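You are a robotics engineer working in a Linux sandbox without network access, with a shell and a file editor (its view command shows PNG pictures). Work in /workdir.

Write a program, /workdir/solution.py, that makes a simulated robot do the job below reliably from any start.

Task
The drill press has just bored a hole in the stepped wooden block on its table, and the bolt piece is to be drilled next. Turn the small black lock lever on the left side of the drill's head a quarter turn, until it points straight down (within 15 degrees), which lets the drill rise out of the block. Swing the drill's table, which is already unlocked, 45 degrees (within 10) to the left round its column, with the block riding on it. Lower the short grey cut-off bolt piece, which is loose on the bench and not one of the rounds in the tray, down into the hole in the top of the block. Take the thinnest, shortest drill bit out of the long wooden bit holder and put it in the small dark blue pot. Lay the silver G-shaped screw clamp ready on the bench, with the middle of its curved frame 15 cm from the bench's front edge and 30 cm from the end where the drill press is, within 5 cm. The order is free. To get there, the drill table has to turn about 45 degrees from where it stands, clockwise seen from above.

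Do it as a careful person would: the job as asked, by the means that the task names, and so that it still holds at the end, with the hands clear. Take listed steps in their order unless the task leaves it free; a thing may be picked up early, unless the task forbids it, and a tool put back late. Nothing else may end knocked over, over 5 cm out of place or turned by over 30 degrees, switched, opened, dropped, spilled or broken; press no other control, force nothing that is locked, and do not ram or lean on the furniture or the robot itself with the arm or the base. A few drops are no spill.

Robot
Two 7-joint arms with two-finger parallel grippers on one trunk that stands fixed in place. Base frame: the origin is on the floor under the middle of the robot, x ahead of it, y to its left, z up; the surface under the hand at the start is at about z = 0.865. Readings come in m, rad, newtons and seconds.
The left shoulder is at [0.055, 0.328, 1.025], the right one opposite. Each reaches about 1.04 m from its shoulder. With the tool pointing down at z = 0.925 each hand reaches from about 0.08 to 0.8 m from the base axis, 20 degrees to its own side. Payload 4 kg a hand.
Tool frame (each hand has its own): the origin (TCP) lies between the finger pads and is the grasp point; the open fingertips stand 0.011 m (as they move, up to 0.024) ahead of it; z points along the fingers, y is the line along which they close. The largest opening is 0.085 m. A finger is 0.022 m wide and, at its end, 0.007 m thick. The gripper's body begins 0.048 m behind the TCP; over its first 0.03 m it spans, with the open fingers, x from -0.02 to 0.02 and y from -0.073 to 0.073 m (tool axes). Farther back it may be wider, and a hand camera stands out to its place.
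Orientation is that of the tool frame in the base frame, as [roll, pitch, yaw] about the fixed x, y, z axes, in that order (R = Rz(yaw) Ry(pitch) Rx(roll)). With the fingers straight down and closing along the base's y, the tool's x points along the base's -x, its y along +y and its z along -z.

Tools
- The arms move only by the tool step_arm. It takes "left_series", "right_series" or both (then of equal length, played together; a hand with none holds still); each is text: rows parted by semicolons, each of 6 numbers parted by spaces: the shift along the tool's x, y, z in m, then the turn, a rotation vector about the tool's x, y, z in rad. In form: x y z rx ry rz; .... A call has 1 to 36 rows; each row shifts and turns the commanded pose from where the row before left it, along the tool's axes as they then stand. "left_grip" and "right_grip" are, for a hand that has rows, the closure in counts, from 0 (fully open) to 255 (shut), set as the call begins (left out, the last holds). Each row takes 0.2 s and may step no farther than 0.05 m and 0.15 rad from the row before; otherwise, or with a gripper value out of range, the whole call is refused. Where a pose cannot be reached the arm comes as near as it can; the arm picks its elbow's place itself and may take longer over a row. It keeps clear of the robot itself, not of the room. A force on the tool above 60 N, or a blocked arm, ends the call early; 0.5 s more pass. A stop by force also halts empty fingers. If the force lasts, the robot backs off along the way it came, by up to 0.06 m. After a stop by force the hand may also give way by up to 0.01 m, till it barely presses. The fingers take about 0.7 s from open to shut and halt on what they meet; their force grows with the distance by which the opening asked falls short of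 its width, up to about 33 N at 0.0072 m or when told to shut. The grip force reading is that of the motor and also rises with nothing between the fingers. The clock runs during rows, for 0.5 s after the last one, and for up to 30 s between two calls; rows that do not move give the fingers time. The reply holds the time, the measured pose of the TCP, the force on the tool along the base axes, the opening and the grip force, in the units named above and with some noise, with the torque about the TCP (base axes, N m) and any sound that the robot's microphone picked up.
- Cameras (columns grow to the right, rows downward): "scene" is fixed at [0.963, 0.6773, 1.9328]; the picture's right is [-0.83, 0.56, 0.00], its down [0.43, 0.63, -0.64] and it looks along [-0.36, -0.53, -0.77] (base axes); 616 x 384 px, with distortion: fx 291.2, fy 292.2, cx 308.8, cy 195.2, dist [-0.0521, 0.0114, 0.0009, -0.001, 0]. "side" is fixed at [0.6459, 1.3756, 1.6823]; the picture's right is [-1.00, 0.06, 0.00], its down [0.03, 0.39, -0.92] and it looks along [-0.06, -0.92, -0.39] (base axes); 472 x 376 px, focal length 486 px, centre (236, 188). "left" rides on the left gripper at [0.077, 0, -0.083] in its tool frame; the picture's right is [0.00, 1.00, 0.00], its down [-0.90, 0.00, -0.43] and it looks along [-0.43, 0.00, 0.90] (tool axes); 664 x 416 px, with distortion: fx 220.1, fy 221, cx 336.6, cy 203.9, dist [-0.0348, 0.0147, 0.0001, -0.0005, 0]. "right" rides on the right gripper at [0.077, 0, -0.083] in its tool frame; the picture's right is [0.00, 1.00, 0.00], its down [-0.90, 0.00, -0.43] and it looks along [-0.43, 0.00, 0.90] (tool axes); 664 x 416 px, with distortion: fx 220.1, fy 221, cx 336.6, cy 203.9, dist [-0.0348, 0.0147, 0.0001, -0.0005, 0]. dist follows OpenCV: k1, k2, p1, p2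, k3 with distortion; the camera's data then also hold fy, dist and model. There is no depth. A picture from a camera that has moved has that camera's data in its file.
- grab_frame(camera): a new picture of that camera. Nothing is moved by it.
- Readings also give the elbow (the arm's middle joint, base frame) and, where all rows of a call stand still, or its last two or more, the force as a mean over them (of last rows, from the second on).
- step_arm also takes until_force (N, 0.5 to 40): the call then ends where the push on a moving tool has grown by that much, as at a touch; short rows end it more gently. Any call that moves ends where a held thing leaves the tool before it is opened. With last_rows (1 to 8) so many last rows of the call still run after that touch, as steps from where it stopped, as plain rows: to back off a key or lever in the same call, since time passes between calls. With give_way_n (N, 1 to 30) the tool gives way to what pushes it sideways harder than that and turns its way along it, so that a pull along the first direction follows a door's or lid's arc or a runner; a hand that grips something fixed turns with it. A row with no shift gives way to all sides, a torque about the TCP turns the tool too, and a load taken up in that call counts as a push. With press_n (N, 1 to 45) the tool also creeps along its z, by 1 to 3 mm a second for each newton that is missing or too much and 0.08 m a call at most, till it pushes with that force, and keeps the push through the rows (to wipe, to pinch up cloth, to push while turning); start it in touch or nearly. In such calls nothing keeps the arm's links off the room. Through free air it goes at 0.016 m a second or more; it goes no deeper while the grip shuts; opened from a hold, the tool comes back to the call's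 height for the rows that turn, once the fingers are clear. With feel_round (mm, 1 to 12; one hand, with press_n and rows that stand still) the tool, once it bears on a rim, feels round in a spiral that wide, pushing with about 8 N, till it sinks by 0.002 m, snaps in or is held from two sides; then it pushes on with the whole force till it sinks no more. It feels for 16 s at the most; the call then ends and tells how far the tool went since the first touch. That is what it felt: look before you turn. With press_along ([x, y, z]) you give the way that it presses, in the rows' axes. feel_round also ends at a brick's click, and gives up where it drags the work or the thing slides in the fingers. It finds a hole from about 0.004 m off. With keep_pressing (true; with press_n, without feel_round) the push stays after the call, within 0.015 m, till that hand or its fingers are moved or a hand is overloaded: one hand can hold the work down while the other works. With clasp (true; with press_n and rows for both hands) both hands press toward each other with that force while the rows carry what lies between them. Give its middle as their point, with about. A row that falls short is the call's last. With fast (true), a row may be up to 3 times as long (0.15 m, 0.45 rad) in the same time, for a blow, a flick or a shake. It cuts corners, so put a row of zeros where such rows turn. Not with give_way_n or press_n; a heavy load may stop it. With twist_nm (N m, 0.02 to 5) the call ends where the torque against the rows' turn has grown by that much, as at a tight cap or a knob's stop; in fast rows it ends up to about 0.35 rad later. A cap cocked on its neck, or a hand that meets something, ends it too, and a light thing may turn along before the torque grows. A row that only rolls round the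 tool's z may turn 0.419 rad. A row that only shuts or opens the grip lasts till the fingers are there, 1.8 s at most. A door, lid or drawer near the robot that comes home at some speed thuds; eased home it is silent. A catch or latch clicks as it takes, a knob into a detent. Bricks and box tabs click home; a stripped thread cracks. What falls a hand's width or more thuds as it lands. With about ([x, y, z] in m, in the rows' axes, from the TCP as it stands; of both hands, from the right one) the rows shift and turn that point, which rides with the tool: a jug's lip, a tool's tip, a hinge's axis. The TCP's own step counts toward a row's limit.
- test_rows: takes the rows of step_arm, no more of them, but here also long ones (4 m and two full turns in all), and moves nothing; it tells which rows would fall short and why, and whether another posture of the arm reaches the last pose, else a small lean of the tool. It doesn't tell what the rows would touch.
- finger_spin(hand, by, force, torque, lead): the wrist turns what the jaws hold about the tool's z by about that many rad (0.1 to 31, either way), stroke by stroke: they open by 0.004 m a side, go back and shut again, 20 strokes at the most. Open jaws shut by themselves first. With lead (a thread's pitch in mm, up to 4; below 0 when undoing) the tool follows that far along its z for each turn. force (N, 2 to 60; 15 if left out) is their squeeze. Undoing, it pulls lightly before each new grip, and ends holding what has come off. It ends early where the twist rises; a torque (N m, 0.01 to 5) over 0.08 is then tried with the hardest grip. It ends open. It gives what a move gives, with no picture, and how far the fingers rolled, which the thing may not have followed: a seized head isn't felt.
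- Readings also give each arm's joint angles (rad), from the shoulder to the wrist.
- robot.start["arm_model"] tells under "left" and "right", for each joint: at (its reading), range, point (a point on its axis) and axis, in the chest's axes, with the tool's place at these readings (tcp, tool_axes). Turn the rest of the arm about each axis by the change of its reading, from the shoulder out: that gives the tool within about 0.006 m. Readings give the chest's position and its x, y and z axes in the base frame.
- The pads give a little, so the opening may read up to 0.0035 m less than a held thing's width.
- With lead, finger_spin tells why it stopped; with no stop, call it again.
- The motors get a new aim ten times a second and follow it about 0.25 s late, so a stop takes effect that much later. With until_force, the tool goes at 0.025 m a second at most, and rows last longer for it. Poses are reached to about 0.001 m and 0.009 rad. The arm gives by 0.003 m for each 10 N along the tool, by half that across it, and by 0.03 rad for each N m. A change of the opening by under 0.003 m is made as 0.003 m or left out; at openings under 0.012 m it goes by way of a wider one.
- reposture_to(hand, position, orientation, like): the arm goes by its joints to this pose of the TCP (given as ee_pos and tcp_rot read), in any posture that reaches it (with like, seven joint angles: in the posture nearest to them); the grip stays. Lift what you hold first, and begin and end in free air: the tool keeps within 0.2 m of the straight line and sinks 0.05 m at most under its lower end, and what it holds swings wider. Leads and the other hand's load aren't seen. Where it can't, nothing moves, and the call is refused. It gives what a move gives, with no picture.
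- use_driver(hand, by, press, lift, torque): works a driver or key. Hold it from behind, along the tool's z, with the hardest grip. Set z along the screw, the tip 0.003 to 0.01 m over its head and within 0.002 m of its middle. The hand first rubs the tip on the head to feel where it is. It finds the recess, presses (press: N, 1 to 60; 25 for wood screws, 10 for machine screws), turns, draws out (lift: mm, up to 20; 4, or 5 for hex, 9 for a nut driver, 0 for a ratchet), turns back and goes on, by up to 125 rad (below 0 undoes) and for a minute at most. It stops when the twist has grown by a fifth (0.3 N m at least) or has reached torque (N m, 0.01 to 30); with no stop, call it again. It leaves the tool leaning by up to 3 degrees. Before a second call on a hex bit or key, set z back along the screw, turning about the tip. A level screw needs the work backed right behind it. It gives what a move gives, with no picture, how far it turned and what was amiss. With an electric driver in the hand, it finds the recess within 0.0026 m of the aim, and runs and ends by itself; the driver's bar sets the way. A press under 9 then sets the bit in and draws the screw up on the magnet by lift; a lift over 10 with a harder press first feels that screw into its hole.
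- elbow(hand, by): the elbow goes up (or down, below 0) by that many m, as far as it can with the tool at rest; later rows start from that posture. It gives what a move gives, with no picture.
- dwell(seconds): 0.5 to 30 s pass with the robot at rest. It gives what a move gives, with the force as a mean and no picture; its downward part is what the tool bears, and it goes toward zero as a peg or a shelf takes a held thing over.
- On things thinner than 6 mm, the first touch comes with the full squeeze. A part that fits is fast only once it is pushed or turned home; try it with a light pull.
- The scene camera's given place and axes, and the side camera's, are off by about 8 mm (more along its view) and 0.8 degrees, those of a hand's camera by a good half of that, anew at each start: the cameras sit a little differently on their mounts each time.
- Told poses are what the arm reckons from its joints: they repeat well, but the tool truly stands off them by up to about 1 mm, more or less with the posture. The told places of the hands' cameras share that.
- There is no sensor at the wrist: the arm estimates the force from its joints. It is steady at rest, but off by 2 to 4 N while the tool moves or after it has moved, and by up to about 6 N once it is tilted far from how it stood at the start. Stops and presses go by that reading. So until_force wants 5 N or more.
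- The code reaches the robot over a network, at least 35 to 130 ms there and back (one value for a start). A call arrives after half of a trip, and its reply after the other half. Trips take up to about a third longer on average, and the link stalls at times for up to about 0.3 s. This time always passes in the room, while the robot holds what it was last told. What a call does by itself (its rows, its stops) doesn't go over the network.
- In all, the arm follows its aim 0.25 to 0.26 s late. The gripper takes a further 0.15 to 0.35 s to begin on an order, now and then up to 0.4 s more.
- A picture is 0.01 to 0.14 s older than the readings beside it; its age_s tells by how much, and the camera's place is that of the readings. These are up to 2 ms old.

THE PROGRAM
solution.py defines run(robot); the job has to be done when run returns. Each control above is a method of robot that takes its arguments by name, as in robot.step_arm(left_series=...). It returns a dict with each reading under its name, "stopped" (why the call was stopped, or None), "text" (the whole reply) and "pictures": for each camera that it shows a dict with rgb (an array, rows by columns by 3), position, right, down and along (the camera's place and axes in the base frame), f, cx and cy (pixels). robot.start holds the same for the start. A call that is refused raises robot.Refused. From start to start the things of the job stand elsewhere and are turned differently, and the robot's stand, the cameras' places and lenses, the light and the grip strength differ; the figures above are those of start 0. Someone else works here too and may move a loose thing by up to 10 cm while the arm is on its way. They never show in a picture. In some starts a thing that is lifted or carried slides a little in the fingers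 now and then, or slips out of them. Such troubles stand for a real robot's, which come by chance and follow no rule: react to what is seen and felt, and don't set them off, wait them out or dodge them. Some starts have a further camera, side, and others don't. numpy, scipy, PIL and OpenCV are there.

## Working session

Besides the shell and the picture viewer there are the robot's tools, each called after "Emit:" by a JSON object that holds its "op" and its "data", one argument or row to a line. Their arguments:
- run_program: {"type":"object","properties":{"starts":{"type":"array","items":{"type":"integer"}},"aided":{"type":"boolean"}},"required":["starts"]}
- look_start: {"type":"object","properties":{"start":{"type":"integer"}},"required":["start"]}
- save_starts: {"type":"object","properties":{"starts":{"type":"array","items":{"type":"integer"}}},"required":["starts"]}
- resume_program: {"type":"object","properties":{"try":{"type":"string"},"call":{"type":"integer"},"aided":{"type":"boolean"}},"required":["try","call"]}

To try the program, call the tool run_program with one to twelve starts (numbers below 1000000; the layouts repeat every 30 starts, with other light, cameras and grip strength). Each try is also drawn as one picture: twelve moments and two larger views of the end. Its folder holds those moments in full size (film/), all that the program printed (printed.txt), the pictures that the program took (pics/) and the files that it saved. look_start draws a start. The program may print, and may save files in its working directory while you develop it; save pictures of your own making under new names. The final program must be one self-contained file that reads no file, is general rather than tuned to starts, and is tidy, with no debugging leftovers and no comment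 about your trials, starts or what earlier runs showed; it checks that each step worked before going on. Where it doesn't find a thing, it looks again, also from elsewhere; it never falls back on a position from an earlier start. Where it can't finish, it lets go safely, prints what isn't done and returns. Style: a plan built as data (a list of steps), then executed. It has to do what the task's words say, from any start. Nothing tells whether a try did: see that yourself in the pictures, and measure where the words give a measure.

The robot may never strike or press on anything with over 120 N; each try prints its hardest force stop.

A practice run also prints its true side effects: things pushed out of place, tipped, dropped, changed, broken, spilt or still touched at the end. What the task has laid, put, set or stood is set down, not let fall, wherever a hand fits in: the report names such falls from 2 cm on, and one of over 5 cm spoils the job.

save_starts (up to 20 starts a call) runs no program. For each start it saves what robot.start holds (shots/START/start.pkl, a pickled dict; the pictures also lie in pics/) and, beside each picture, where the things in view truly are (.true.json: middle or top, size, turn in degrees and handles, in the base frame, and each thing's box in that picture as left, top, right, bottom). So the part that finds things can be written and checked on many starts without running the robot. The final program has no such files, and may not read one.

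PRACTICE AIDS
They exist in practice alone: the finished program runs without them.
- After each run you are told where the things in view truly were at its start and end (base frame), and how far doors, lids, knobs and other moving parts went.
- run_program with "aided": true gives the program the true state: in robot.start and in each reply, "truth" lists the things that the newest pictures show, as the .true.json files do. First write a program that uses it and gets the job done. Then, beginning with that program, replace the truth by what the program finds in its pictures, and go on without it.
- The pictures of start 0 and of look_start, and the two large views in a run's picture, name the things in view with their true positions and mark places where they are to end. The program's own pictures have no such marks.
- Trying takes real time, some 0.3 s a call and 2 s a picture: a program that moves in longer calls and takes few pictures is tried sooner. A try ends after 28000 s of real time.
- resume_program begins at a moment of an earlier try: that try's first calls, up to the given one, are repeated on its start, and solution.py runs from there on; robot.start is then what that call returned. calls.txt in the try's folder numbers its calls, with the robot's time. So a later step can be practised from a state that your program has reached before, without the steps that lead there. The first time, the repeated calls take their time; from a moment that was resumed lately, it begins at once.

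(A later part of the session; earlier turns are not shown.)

View /workdir/v/a.png

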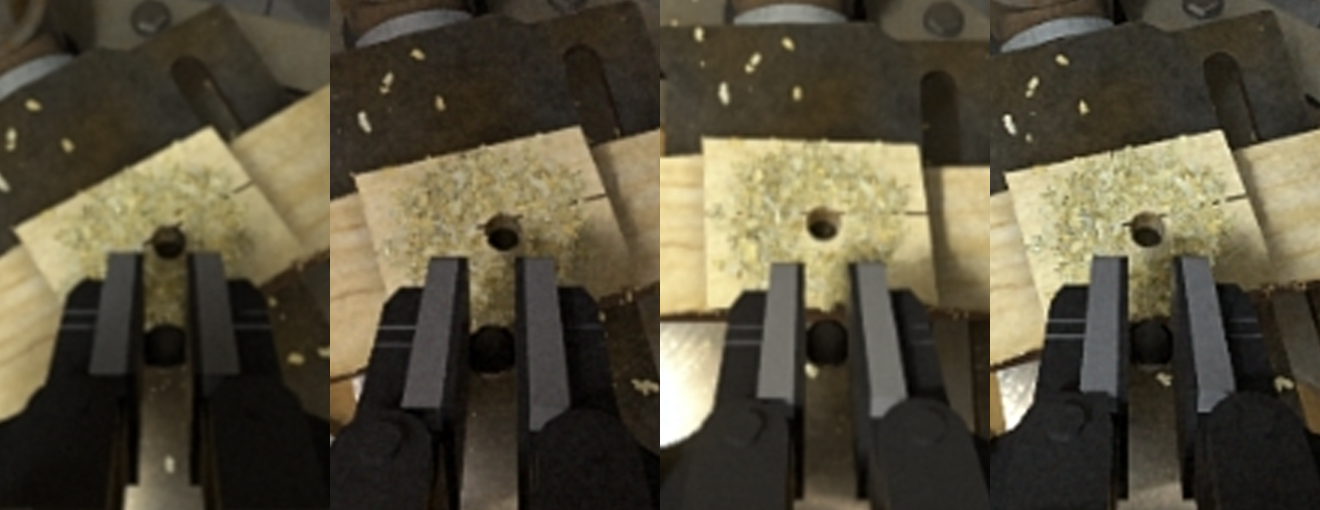

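```bash
cd /workdir && wc -l p?*.py dev.py && cat p7*.py
```

```text
   200 p0_head.py
   431 p1_arm.py
    72 p2_cell.py
   204 p3_cam.py
   182 p4_fit.py
   187 p5_things.py
   287 p6_scene.py
   321 p7_job.py
    48 p8_plan.py
   123 dev.py
  2055 total


# ---------------------------------------------------------------- the job

TABLE_TURN = 45.0
CLAMP_GOAL = (0.15, 0.30, 0.0)
CLAMP_MIDDLE = np.array([0.012, 0.0, 0.0])
APPROACH, LIFT = 0.07, 0.045
POTTING = Limits(0.017, ("pot", "bench", "clutter"))
SLACK = 0.022  # how much wider than a thing the fingers open to take it
LEVER_WIDTH = 0.0145


def grasp_poses(hold, frame):
    return [hold.pose(frame.to_base(foot), frame.yaw + azimuth, tilt) for foot, azimuth, tilt, _ in hold.grasps]


def setting(frames, hold):
    """The ways to set a held thing down at one of these frames, the first by preference, and their limits."""
    ways = [Way([raised(pose, LIFT), pose], 0.3 * k, frame) for k, frame in enumerate(frames) for pose in grasp_poses(hold, frame)]
    return ways, Limits(hold.width, (hold.name, "bench", "clutter", "holder"), hold)


class Job(Scene):
    """The steps of the job, and what tells that each of them is done."""

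    def __init__(self, robot):
        super().__init__(robot)
        self.reachable_bolt = None

    # ------------------------------------------------------------ taking and setting down

    def taking(self, hold, margin=0.004, onward=()):
        """The ways to take a thing from where it is, and their limits."""
        frame = self.at[hold.name]
        ways = [Way([backed(pose, APPROACH), pose, raised(pose, LIFT)], hold.cost + hold.grasps[k][3], k)
                for k, pose in enumerate(grasp_poses(hold, frame))]
        under = [name for name, solid in self.ledges() if solid.distance(frame.origin) < 0.002]
        return ways, Limits(hold.width + SLACK, (hold.name, "bench", "clutter", *under), margin=margin, onward=onward)

    def best_hold(self, name, later, margin=0.004):
        """The arm and the hold that suit best both the taking of a thing and its later move, or None."""
        return self.cell.cheapest({hold: [self.taking(hold, margin), later(hold)] for hold in HOLDS[name][self.at[name].fallen]})

    def pick(self, name, later):
        """Take a loose thing in a posture that suits its later move, and lift it; give the arm that holds it."""
        self.know(name)
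        arm, hold = self.best_hold(name, later) or (None, None)
        if not arm:
            self.unsure.add(name)
            raise NoWay(f"neither arm finds a clear way to the {name}")
        self.cell.use(arm).grip(hold.width + SLACK)
        onward = [pose for _, way, _ in arm.rank(*later(hold))[:1] for pose in (arm.detours(way.poses[0])[3], *way.poses)]
        way = arm.reach(*self.taking(hold, onward=onward))
        if not self.is_still_there(name, arm):
            raise Trouble(f"the {name} is no longer where it was seen")
        if name not in self.before:
            self.note_taking(name)
        there = arm.feel(grasp_poses(hold, self.at[name])[way.note], 9) < 0.004 and self.is_still_there(name, arm)
        seen_foot = (self.at[name].to_base(hold.grasps[way.note][0]) - arm.place) @ arm.axes
        self.unsure.add(name)
        if not (there and 0.6 * hold.width < arm.grip(0) + 0.001 < 1.2 * hold.width + 0.002):
            arm.grip(hold.width + SLACK)
            arm.glide(way.poses[0], pace=0.015, contact=True)
            raise Trouble(f"the {name} did not come between the fingers")
        del self.cell.room[name]
        self.note_taking(name)
        arm.hold = replace(hold, foot=np.array([seen_foot[0], hold.foot[1], seen_foot[2]]))
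        arm.shift(LIFT * UP, pace=0.006)
        return arm

    def let_go(self, arm, *way_out):
        """Open the fingers, and take them off the thing through these poses, or else upward."""
        hold, arm.hold = arm.hold, None
        arm.grip(hold.width + 0.014)
        arm.glide(*way_out or [raised((arm.place, arm.axes), LIFT)], pace=0.015, contact=True)

    def set_down(self, arm, frames):
        """Set what an arm holds down at one of these frames."""
        name = arm.hold.name
        way = arm.reach(*setting(frames, arm.hold))
        if arm.feel(raised(way.poses[1], 0.006), 9) < 0.003:
            arm.feel(raised(way.poses[1], -0.001), 9, 0.001)
        self.note(name, way.note)
        self.let_go(arm)

    def spots_for(self, name):
        """Bare places for a thing, in easy reach before the drill."""
        drill = self.at["drill"]
        near = drill.origin + (0.6 if name == "bit" else 0.33) * heading(drill.yaw + (125 if name == "bit" else 150))
        spots = [replace(self.at[name], origin=spot) for spot in self.bare_spots(near)[:4]]
        if not spots:
            raise Trouble(f"there is no bare spot for the {name}")
        return spots

    def bring_nearer(self, name):
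        spots = self.spots_for(name)
        self.set_down(self.pick(name, partial(setting, spots)), spots)

    def recover(self):
        """After trouble: set down what a hand still holds, and note where a thing has slipped out."""
        for arm in self.cell.arms.values():
            name = arm.hold and arm.hold.name
            with suppress(Trouble):
                if name and not arm.has_slipped:
                    self.set_down(arm, [self.at[name]] if name == "clamp" else self.spots_for(name))
            with suppress(Trouble):
                if arm.hold and not arm.has_slipped:
                    arm.feel(raised((arm.place, arm.axes), BENCH_HEIGHT - arm.foot[2]), 9)
            if arm.hold:
                self.note(name, Frame(self.ground_under(arm.foot), self.at[name].yaw, fallen=name != "clamp"))
                self.let_go(arm)

    def clear_hands(self):
        for arm in self.cell.arms.values():
            self.cell.park(arm)

    def hands_are_clear(self):
        return len(self.cell.parked) == len(HANDS)

    # ------------------------------------------------------------ the lock lever

    def lever_pose(self, angle, fingers, side):
        """The pose, with the fingers along this line, that holds the lever's handle at this angle below level."""
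        along = self.at["head"].moved(yaw=180, lean=90 + angle)
        closing = side * unit(np.cross(along.axes[:, 2], fingers))
        return backed((along.to_base((0, 0, 0.046)), np.stack([np.cross(closing, fingers), closing, fingers], 1)), 0.012)

    def turning(self):
        """The ways to take the lever by its handle and turn it down, and their limits."""
        ways = []
        for slant, pitch, side in product((0, 12, 24, 36), (0, 12, -12), (1, -1)):
            grasp = aim(self.at["head"].yaw - 90 + slant, pitch)[:, 2], side
            poses = [self.lever_pose(angle, *grasp) for angle in np.linspace(self.lever_angle, 95, 5)]
            ways.append(Way([backed(poses[0], 0.06), *poses, backed(poses[-1], 0.05)], (slant + abs(pitch)) / 25, grasp))
        return ways, Limits(LEVER_WIDTH + SLACK, ("lever",))

    def turn_lever(self):
        head = self.know("head")
        if self.lever_is_down():
            return
        arm = self.cell.choose(self.turning())
        arm.grip(LEVER_WIDTH + SLACK)
        way = arm.reach(*self.turning())
        self.unsure.add("head")
        lag = np.zeros(3)
        held = arm.feel(way.poses[1], 12) < 0.004 and abs(arm.grip(0) - LEVER_WIDTH) < 0.005
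        for _ in range(4 * held):
            x, _, z = head.to_local(arm.place + 0.012 * arm.axes[:, 2])
            self.lever_angle = np.degrees(np.arctan2(-z, -x))
            if self.lever_angle > 85:
                break
            poses = [self.lever_pose(angle, *way.note) for angle in np.linspace(self.lever_angle, 95, 8)[1:]]
            lag = lag + poses[-1][0] - arm.place if arm.glide(*poses, pace=0.012, contact=True) else np.zeros(3)
        arm.shift(-lag)
        arm.grip(LEVER_WIDTH + SLACK)
        self.note_head(head.moved(COLUMN_FROM_LEVER))
        arm.shift(-0.06 * arm.axes[:, 2])
        self.know("head")

    def lever_is_down(self):
        return "head" not in self.unsure and self.lever_angle >= 82 and self.drill_is_up

    # ------------------------------------------------------------ the table

    def pushing(self, goal):
        """The ways to push the table's edge round to this angle with shut fingers, and their limits."""
        start, drill = self.table_angle(), self.at["drill"]
        side, ways = (-1 if goal > start else 1), []
        for slant, follow, pitch in product((15, 0, 30, -15), (0.8, 0.4), (35, 50)):
            poses = []
            for angle in np.linspace(start + 5 * side, goal, 8):
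                axes = aim(drill.yaw - start - side * slant - follow * (angle - start), pitch)
                poses.append(backed((drill.moved(yaw=-angle).to_base((-0.198, 0.094 * side, 0.116)), axes), 0.016))
            ways.append(Way([backed(poses[0], APPROACH), *poses], abs(slant - 15) / 30 + (0.8 - follow), side))
        return ways, Limits(0, ("table",))

    def push_table(self, goal):
        self.know("table")
        if abs(self.table_angle() - goal) < 4:
            return
        arm = self.cell.choose(self.pushing(goal))
        arm.grip(0)
        way = arm.reach(*self.pushing(goal))
        self.unsure.add("table")
        if arm.feel(way.poses[1], 12) < 0.004:
            arm.glide(*way.poses[2:], pace=0.005, until_force=40, contact=True)
            nearest = np.argmin([norm(place - arm.place) for place, _ in way.poses[1:]])
            self.note_table(np.linspace(self.table_angle(), goal, len(way.poses) - 1)[nearest])
            arm.shift(0.012 * way.note * self.at["table"].axes[:, 1])
        arm.shift(-APPROACH * arm.axes[:, 2])
        self.know("table")

    def swing_table(self):
        self.push_table(TABLE_TURN)

    def table_is_swung(self):
        return "table" in self.at.keys() - self.unsure and abs(self.table_angle() - TABLE_TURN) < 5

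    # ------------------------------------------------------------ the bolt piece

    def inserting(self, hold):
        """The ways to lower the held bolt into the block's hole from where the hand sees that, and their limits."""
        mouth, short = self.at["block"].origin, np.interp(hold.pitch, (0, 40), (0.12, 0.03))
        ways = [Way([hold.pose(mouth + height * UP - back * heading(azimuth), azimuth)
                     for height, back in ((0.025, short), (0.006, 0), (-0.013, 0))], note=azimuth)
                for azimuth in range(0, 360, 15) if hold.foot_is_free]
        return ways, Limits(0.025, ("block",), hold)

    def free_bolt(self):
        """See to it that the bolt can be taken to the hole with the table swung; if need be, put it elsewhere."""
        try:
            self.know("bolt")
        except Trouble:
            self.push_table(TABLE_TURN * (self.table_angle() < TABLE_TURN / 2))
            raise
        with self.table_imagined_at(TABLE_TURN):
            if self.bolt_is_in() or self.best_hold("bolt", self.inserting, 0.008):
                self.reachable_bolt = self.at["bolt"]
                return
        if not self.best_hold("bolt", partial(setting, self.spots_for("bolt"))):
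            self.push_table(TABLE_TURN * (self.table_angle() < TABLE_TURN / 2))
        self.bring_nearer("bolt")

    def bolt_is_free(self):
        return self.bolt_is_in() or "bolt" in self.at.keys() - self.unsure and self.at["bolt"] is self.reachable_bolt

    def insert_bolt(self):
        arm = self.pick("bolt", self.inserting)
        for radius in (2, 3, 4):
            azimuth = arm.reach(*self.inserting(arm.hold)).note
            self.note("block", fit([arm.look()], self.at["block"], (0.003, 0.003, 0, 1), self.solids("block"), HOLE)[1])
            mouth = self.at["block"].origin
            arm.glide(arm.hold.pose(mouth + 0.01 * UP, azimuth), pace=0.01)
            if arm.feel(arm.hold.pose(mouth - 0.012 * UP, azimuth), 6, 0.002) > 0.004:
                arm.step([np.zeros(6)] * 3, press_n=8, feel_round=radius, press_along=(-UP @ arm.axes).tolist())
            if arm.foot[2] < mouth[2] - 0.007:
                self.let_go(arm)
                self.note("bolt", Frame(mouth - 0.024 * UP))
                return self.know("bolt")
            arm.shift(0.025 * UP)
        raise Trouble("the bolt does not go into the hole")

    def bolt_is_in(self):
        return "bolt" in self.inside

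    # ------------------------------------------------------------ the drill bit

    def release_way(self, arm, hold, azimuth):
        """The way, with about this azimuth, that brings the held bit deepest into the pot and leaves the hand room."""
        pot, balls = self.at["pot"].origin, hand_balls(POTTING.opening)
        fingers = corners((-0.011, 0.011), (-0.016, 0.016), (0.024, -0.02))
        solids = self.solids("holder", "wall", "clutter", "clamp")

        def judge(changes):
            """Costs of turning the hand and of shifting the bit's foot from the pot's middle, and the hand's poses."""
            axes = turn(changes[:, :3]) @ aim(azimuth, hold.pitch)
            foot, shank = changes[:, 3:] + POT_HEIGHT / 2 * UP, axes @ (UP @ aim(0, hold.pitch))
            place, depth = pot + foot - axes @ hold.foot, np.maximum(POT_HEIGHT - foot[:, 2:], 0)
            aside = np.maximum(norm(foot[:, :2]), norm((foot + depth * shank / shank[:, 2:])[:, :2]))
            centres, tips = (place[:, None] + local @ np.swapaxes(axes, 1, 2) for local in (balls[:, :3], fingers))
            gap = np.min([solid.distance(centres) - balls[:, 3] for solid in solids], (0, 2))
            slack = arm.chain.slack(place + (depth + 0.005) * UP, axes)
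            height = foot[:, 2] - POT_FLOOR
            faults = np.c_[0.0055 - gap, aside - 0.017, 0.004 - slack, 0.007 - height, (0.82 - shank[:, 2]) / 10,
                           pot[2] + POT_HEIGHT + 0.003 - tips[..., 2].min(1)]
            own = np.interp(height, (0, 0.012, 0.034, 0.1), (0, 0.5, 7, 100)) + 40 * aside + norm(changes[:, :3])
            room = 60 * np.maximum(0.025 - gap, 0) + 40 * np.maximum(0.025 - slack, 0)
            return own + 5000 * np.maximum(faults, 0).sum(1), room, place, axes, depth

        best = climb(lambda changes: -sum(judge(changes)[:2]), (0.2, 0.2, 0.1, 0.008, 0.008, 0.015), 22, 200)[0]
        cost, _, place, axes, depth = (part[0] for part in judge(best[None]))
        above = place + (depth + 0.005) * UP, axes
        return Way([backed(raised(above, 0.025), 0.02), above, (place, axes)], cost)

    def potting(self, hold):
        """The ways to lower the held bit into the pot, and their limits."""
        arm = min(self.cell.arms.values(), key=lambda arm: norm(arm.shoulder - self.at["bit"].origin))
        azimuth = bearing(self.at["pot"].origin - arm.shoulder)
        ways = [self.release_way(arm, hold, azimuth + aside) for aside in (-45, -22, 0, 22, 45) if hold.foot_is_free]
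        return ways, replace(POTTING, hold=hold)

    def move_bit(self):
        self.know("pot")
        fallen = self.know("bit").fallen
        if self.bit_is_in():
            return
        if fallen and not self.best_hold("bit", self.potting):
            self.bring_nearer("bit")
        arm, doubted = self.pick("bit", self.potting), None
        for _ in range(4):
            pot = self.know("pot")
            before, above, inside = arm.reach(*self.potting(arm.hold)).poses
            arm.glide(above, pace=0.015)
            seen_twice = doubted and norm(pot.origin - doubted.origin) < 0.005
            if arm.feel(inside, 6) < 0.012 and (seen_twice or is_over_pot(arm.look(), pot)):
                self.let_go(arm, above, before)
                self.note("bit", Frame(pot.origin, fallen=True))
                return self.know("bit")
            arm.glide(above, before, pace=0.01, contact=True)
            self.unsure.add("pot")
            doubted = pot
        raise Trouble("the bit does not go into the pot")

    def bit_is_in(self):
        return "bit" in self.inside

    # ------------------------------------------------------------ the clamp

    def clamp_goals(self):
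        goal = self.at["bench"].to_base(CLAMP_GOAL)
        return [Frame(goal, self.at["clamp"].yaw + aside).moved(-CLAMP_MIDDLE) for aside in (0, 15, -15, 35, -35, 60, -60)]

    def lay_clamp(self):
        self.know("clamp")
        if not self.clamp_is_laid():
            self.set_down(self.pick("clamp", partial(setting, self.clamp_goals())), self.clamp_goals())
            self.know("clamp")

    def clamp_is_laid(self):
        return "clamp" in self.at.keys() - self.unsure and norm(self.at["clamp"].origin - self.clamp_goals()[0].origin) < 0.02
```

```bash
cd /workdir && cat p6_scene.py p8_plan.py
```

```text
# ---------------------------------------------------------------- looking

SURVEY = {  # for each hand: the place looked at in the bench's frame, distance, azimuth and pitch
    "left": (((0.42, 0.65, 0), 0.45, 0, 75), ((0.25, 0.45, 0), 0.33, -30, 85), ((0.62, 0.42, 0), 0.38, -20, 60),
             ((0.62, 0.70, 0), 0.36, 5, 60)),
    "right": (((0.28, 0.25, 0), 0.40, 15, 75), ((0.22, 0.42, 0), 0.33, 45, 80), ((0.47, 0.14, 0.05), 0.34, -35, 55))}
SWEEP = corners((0.15, 0.40, 0.65), (0.25, 0.50, 0.75), (0,))


class Scene:
    """Where the things on the bench are, which of that is unsure, and the ways to see them."""

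    def __init__(self, robot):
        self.cell = Cell(robot)
        self.at, self.unsure, self.inside = {}, set(), set()
        self.surveys, self.before = [], {}
        self.lever_angle, self.drill_is_up = 0.0, False

    def note(self, name, frame):
        """Keep where a thing is, so that the arms stay clear of it."""
        self.at[name] = frame
        self.cell.room[name] = KINDS[name][1].solids(frame) if frame.fallen else SHAPES[name](frame)

    def note_taking(self, name):
        """Keep where a thing is taken from, and the pictures so far, which show what else lies about."""
        self.before[name] = self.at[name].origin, [shot for arm in self.cell.arms.values() for shot in arm.mount.shots]

    def solids(self, *names):
        return [solid for name in names for solid in self.cell.room.get(name, ())]

    def know(self, name):
        """Where a thing is; if that is unsure, it is looked for first."""
        if name in self.unsure:
            getattr(self, f"see_{name}", partial(self.seek, name))()
            self.unsure.discard(name)
        return self.at[name]

    def find_bench(self):
        """Find the bench's corner by the drill, from where the hands stand or else from over the front edge."""
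        shots = [arm.look() for arm in self.cell.arms.values()]
        for y in (None, -0.45, -0.2):
            if y:
                self.cell.room["bench"] = [Solid(Frame(np.zeros(3)), (0.2, -2, 0), (2, 2, BENCH_HEIGHT + 0.1)),
                                           Solid(Frame(np.zeros(3)), (0.5, -2, 0), (2, 2, 2))]
                shots.append(self.cell.arms["right"].observe(vantages(np.array([0.25, y, BENCH_HEIGHT]), 0.45, 90, 85)))
            surplus, bench = BENCH.candidates(shots, np.array([0.3, -0.4, BENCH_HEIGHT]), (0.2, 0.45), 1)[0]
            if surplus > 0:
                self.at["bench"], self.surveys = bench, shots
                self.cell.room.update(bench_room(bench), head=[Solid(bench, (0.32, -0.1, 0), (0.9, 0.25, 1))],
                                      holder=[Solid(bench, (0.6, 0.4, 0), (0.9, 1.0, 0.15))])
                return
        raise Trouble("the bench's corner is not to be seen")

    def survey(self):
        """Look the bench over with both hands, and note the drill and the loose things roughly."""
        bench = self.at["bench"]
        for hand, views in SURVEY.items():
            arm = self.cell.use(self.cell.arms[hand])
            for target, *view in views:
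                with suppress(NoWay):
                    self.surveys.append(arm.observe(vantages(bench.to_base(target), *view)))
        bench = self.at["bench"] = fit(self.surveys, bench, (0.005, 0.005, 0, 1), pattern=BENCH.pattern)[1]
        self.cell.room.update(bench_room(bench))
        surplus, drill = DRILL.candidates(self.surveys, bench.to_base((0.55, 0.15, 0)), (0.25, 0.2), 2, bench.yaw)[0]
        if surplus < 0:
            raise Trouble("the drill press is not to be seen")
        self.note("drill", drill)
        self.note("table", drill)
        self.note_head(drill)
        self.note_block_under_drill()
        for name in ("holder", "clamp", "pot", "bolt"):
            self.note(name, self.sightings(name, self.surveys, *self.whole_bench())[0][1])
        self.note("bit", self.at["holder"].moved((0, 0, BIT_FOOT)))
        self.unsure |= {"head", "bit", "clamp", "pot", "bolt"}

    def whole_bench(self):
        half = np.array(BENCH_SIZE) / 2
        return self.at["bench"].to_base((*half, 0)), half

    def ledges(self):
        """The solids on top of which a thing may land instead of on the bench, with their names."""
        return [("drill", self.cell.room["drill"][0]), ("table", self.cell.room["table"][0]),
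                *(("block", solid) for solid in self.cell.room["block"])]

    def ground_under(self, point):
        tops = [solid.top for _, solid in self.ledges() if solid.distance(at_height(point, solid.top)) < 1e-6]
        return at_height(point, max([BENCH_HEIGHT] + [top for top in tops if top < point[2] + 0.015]))

    def doubt(self, name, frame):
        """How much speaks against a sighting: it is on no surface or in another thing, or lay there before this fell."""
        place = frame.origin
        others = self.solids("drill", "block", *({"holder", "clamp", "pot"} - self.unsure - {name}) & set(self.at))
        if norm(self.ground_under(place) - place) > 0.001 or any(solid.distance(place + 0.005 * UP) < 0.001 for solid in others):
            return 1.0
        kind = KINDS[name][frame.fallen]
        taken_from, shots = self.before.get(name, (place, ()))
        return 0.5 * presence(shots, *kind.solids(frame)) if isinstance(kind, SmallRod) and norm(place - taken_from) > 0.03 else 0.0

    def sightings(self, name, shots, middle, reach):
        """Where a loose thing may be, the likeliest first, each with how sure that is."""
        kinds = [kind for kind in KINDS[name] if kind.pattern and (name in self.before or not kind.fallen)]
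        areas = [(at_height(middle, BENCH_HEIGHT), reach)]
        if len(KINDS[name]) > 1 and name in self.before:
            areas += [(at_height(solid.middle, solid.top), 0.14) for _, solid in self.ledges()
                      if solid.distance(at_height(middle, solid.top)) < np.max(reach)]
        count = 2 if name in ("holder", "clamp") or np.max(reach) < 0.05 else 8
        found = [pair for kind, area in product(kinds, areas) for pair in kind.candidates(shots, *area, count)]
        return sorted(((surplus - self.doubt(name, frame), frame) for surplus, frame in found), key=lambda pair: -pair[0])

    def views_of(self, target, distance=0.27, pitch=68, aside=22):
        """Two close pictures of a place, from the side of the nearer shoulder."""
        shoulder = min((arm.shoulder for arm in self.cell.arms.values()), key=lambda point: norm(point - target))
        azimuth = bearing(target - shoulder)
        return self.cell.observe(*(vantages(target, distance, azimuth + side * aside, pitch) for side in (1, -1)))

    def suggestions(self, name):
        """Places to look for a loose thing, and from how steeply above and how far aside to look: where it
        last was, then what old and new pictures of the whole bench suggest."""
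        last = self.at[name].origin
        yield last, 68, 22
        yield at_height(last, BENCH_HEIGHT), 48, 40
        for fresh in (False, True):
            if fresh:
                self.surveys = self.cell.observe(*(vantages(spot, 0.3, 0, 70) for spot in self.at["bench"].to_base(SWEEP)))
            if fresh or name not in self.before:
                yield from [(frame.origin, 68, 22) for _, frame in self.sightings(name, self.surveys, *self.whole_bench())[:3]]

    def seek(self, name):
        """Find a loose thing from close by; give the pictures that show it."""
        for place, *view in self.suggestions(name):
            with suppress(NoWay):
                shots = self.views_of(place + 0.02 * UP, 0.27, *view)
                for reach in (0.02, 0.17):
                    surplus, frame = self.sightings(name, shots, place, reach)[0]
                    if surplus > 0.05 * (reach < 0.05):
                        self.note(name, frame)
                        return shots
        raise Trouble(f"the {name} is not to be seen")

    def is_still_there(self, name, arm):
        """Whether the hand that has come to a thing sees it in its place; notes what it sees."""
        frame = KINDS[name][self.at[name].fallen].recheck(arm.look(), self.at[name])
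        if frame:
            self.note(name, frame)
        else:
            self.unsure.add(name)
        return bool(frame)

    def bare_spots(self, near):
        """Places where the bench is bare and clear of the drill's table, the nearest first."""
        spots = lattice(near - 0.3, near + 0.3, 0.03, BENCH_HEIGHT).reshape(-1, 3)
        around = spots[:, None] + np.vstack([circle(0.015, 0, 6), circle(0.04, 0)])
        good = evidence(self.surveys, "wood", around).mean(1) > 0.85
        good &= self.at["bench"].to_local(spots)[:, :2].min(1) > 0.12
        for solid in self.solids("drill", "wall", "holder", "pot", "clamp"):
            good &= solid.distance(spots) > 0.07
        good &= norm((spots - self.at["drill"].origin)[:, :2]) > 0.3
        return sorted(spots[good], key=lambda spot: norm(spot - near))

    # ------------------------------------------------------------ the drill press

    def note_head(self, frame):
        """Note the head and its lever by a frame at the column's foot that is turned like the head."""
        self.note("head", frame.moved(-COLUMN_FROM_LEVER))
        self.cell.room["lever"] = lock_lever(self.at["head"], self.lever_angle)

    def note_block_under_drill(self):
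        quill = self.at["head"].to_base(QUILL_FROM_LEVER)
        self.note("block", Frame(at_height(quill, BENCH_HEIGHT + BLOCK_TOP), self.at["table"].yaw))

    def see_head(self):
        """Measure the head's place, the lever's angle and the chuck's height."""
        head = self.at["head"]
        shots = self.cell.observe(*(vantages(head.to_base((0, -0.01, -0.02)), distance, head.yaw + azimuth, pitch, 0.5)
                                    for distance, azimuth, pitch in ((0.26, -52, 14), (0.22, -80, 22))))
        heads = [self.at["drill"].moved(yaw=yaw).moved(-COLUMN_FROM_LEVER) for yaw in range(-15, 16)]
        head = max(heads, key=lambda frame: sharpness(shots, drill_head(frame)))
        score, head = fit(shots, head, (0.002, 0.003, 0.001, 1), drill_head(head))
        if score < 0.35:
            raise Trouble("the drill's head is not to be made out")
        self.lever_angle = max(range(-20, 101, 2), key=lambda a: sharpness(shots, lock_lever(head, a), drill_head(head)))
        self.note_head(head.moved(COLUMN_FROM_LEVER))
        self.drill_is_up = collar_height(shots[0], head) > -0.07
        if not self.drill_is_up:
            self.note_block_under_drill()

    def table_angle(self):
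        return self.at["drill"].yaw - self.at["table"].yaw

    def note_table(self, angle):
        """Note the table at this angle, with the block riding on it."""
        old, new, riding = self.at["table"], self.at["drill"].moved(yaw=-angle), self.at["block"]
        self.note("block", new.moved(old.to_local(riding.origin), riding.yaw - old.yaw))
        self.note("table", new)

    @contextmanager
    def table_imagined_at(self, angle):
        true_angle = self.table_angle()
        self.note_table(angle)
        try:
            yield
        finally:
            self.note_table(true_angle)

    def see_table(self):
        """Measure the table's angle and the place of the block on it; give the pictures."""
        azimuth = self.at["table"].yaw / 2 - 30
        shots = self.cell.observe(*(vantages(self.at["block"].origin, distance, azimuth + aside, pitch, 0.6)
                                    for distance, aside, pitch in ((0.24, 10, 50), (0.17, -10, 72))))
        drill, screens = self.at["drill"], self.solids("head")
        self.note_table(max(range(-6, 66), key=lambda a: sharpness(shots, drill_table(drill.moved(yaw=-a)), screens)))
        frame = self.at["block"]
        for spread in (0.008, 0.002):
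            score, frame = fit(shots, frame, (spread, spread, 0, 400 * spread), block(frame), screens=screens)
        if score < 0.35:
            raise Trouble("the block is not to be made out on the table")
        self.note("block", frame)
        return shots

    # ------------------------------------------------------------ the bolt piece and the drill bit

    def see_bolt(self):
        """Find the bolt; if it was let go over the block, it may be in the hole."""
        if norm(self.at["bolt"].origin - self.at["block"].origin) < 0.04 and shows_bolt(self.see_table(), self.at["block"]):
            self.inside.add("bolt")
        else:
            self.seek("bolt")

    def see_holder(self):
        """Measure the holder, and tell its thin end from the other by the bits that stand in it; give the pictures."""
        shots = self.views_of(self.at["holder"].to_base((0, -0.136, 0.04)), 0.26, 48)
        frame = self.sightings("holder", shots, self.at["holder"].to_base((0, -0.136, 0)), 0.2)[0][1]
        fits = [fit(shots, end, (0.003, 0.003, 0, 1), holder(end)) for end in (frame, frame.moved((0, -0.272, 0), 180))]
        score, frame = max(fits, key=lambda pair: pair[0])
        if score < 0.22:
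            raise Trouble("the bit holder is not to be made out")
        self.note("holder", frame)
        return shots

    def see_bit(self):
        """Find the thinnest bit: in the pot if it was let go near that, else in the holder or lying about."""
        if self.at["bit"].fallen and norm(self.at["bit"].origin - self.at["pot"].origin) < 0.08:
            shots = self.seek("pot")
            if shows_bit(shots, self.at["pot"]) or shows_bit(self.views_of(self.at["pot"].origin, 0.22, 80, 50), self.at["pot"]):
                return self.inside.add("bit")
        shots = self.see_holder()
        slot = self.at["holder"].moved((0, 0, BIT_FOOT))
        if sharpness(shots, BIT.solids(slot)[:1]) > 0.14:
            self.note("bit", slot)
        else:
            self.seek("bit")


def collar_height(shot, head):
    """Height of the chuck's black collar over the lever's pivot."""
    axis = head.to_base(QUILL_FROM_LEVER)
    heights = np.arange(-0.115, -0.045, 0.001)
    face = 0.02 * heading(bearing(shot.place - axis) + np.linspace(-45, 45, 9))
    light = np.median(shot.sample(shot.light, axis + heights[:, None, None] * UP + face)[0], 1)
    return float(heights[ndimage.uniform_filter1d(light, 15).argmin()])


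def shows_bolt(shots, block):
    """Whether the bolt's shiny top fills the block's hole, and nothing stands up from there."""
    top, above = block.to_base(disc(0.003, 0.002, 0.001)), block.to_base(disc(0.002, 0.016, 0.001))
    shine = [shot.sample(shot.steel, top)[0].mean() + np.ptp(shot.sample(shot.light, top)[0]) / 2 for shot in shots]
    return np.mean(shine) > 1.1 and min(shot.sample(shot.odd, above)[0].mean() for shot in shots) < 0.6


def shows_bit(shots, pot):
    """Whether a thin dark line leads from the pot's floor up to its rim."""
    lean, aside, out = corners(range(0, 360, 4), range(-60, 61, 8), np.linspace(0, 0.02, 5)).T
    foot, top = POT_FLOOR * UP - out[:, None] * heading(lean + aside), POT_HEIGHT * UP + 0.023 * heading(lean)
    lines = pot.to_base(np.linspace(foot, top, 14, axis=1)[:, 1:-1])
    total, count = 0.0, 0
    for shot in shots:
        dark, seen = shot.sample(shot.dark_lines, lines)
        seen &= norm((shot.on_level(shot.project(lines), pot.origin[2] + POT_HEIGHT) - pot.origin)[..., :2]) < 0.02
        total, count = total + (dark * seen).sum(1), count + seen.sum(1)
    return (total / np.maximum(count, 12)).max() > 0.3


def is_over_pot(shot, pot):
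    """Whether no bench shows, between or beside the fingers, where the pot's mouth should be."""
    return shot.sample(shot.wood, pot.to_base(disc(0.019, POT_HEIGHT, 0.0007)))[0].mean() < 0.025


# ---------------------------------------------------------------- the plan

@dataclass(eq=False)
class Step:
    """What is to be done, how, what tells that it is done, which steps come first, and how often it may be tried."""
    name: str
    do: object
    is_done: object
    needs: tuple = ()
    tries: int = 4


def plan(job):
    return [
        Step("find the bench", job.find_bench, lambda: "bench" in job.at, tries=2),
        Step("find the things", job.survey, lambda: "bolt" in job.at, ("find the bench",), 2),
        Step("turn the lock lever down", job.turn_lever, job.lever_is_down, ("find the things",)),
        Step("have the bolt within reach", job.free_bolt, job.bolt_is_free, ("turn the lock lever down",), 12),
        Step("swing the table", job.swing_table, job.table_is_swung, ("turn the lock lever down",), 6),
        Step("lower the bolt into the hole", job.insert_bolt, job.bolt_is_in, ("swing the table",), 7),
        Step("put the bit in the pot", job.move_bit, job.bit_is_in, ("find the things",), 10),
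        Step("lay the clamp ready", job.lay_clamp, job.clamp_is_laid, ("find the things",), 8),
        Step("get the hands clear", job.clear_hands, job.hands_are_clear, ("find the bench",)),
    ]


def execute(steps, recover):
    """Keep doing the first step that is open and may be tried; give the names of those that stay open."""
    while True:
        undone = [step.name for step in steps if not step.is_done()]
        step = next((step for step in steps if step.name in undone and step.tries and not set(step.needs) & set(undone)), None)
        if not step:
            return undone
        step.tries -= 1
        try:
            step.do()
        except Exception as trouble:
            print(f"{step.name}: {trouble}")
            with suppress(Exception):
                recover()


def run(robot):
    job = Job(robot)
    undone = execute(plan(job), job.recover)
    print(f"Not done: {'; '.join(undone)}." if undone else "The job is done.")
```

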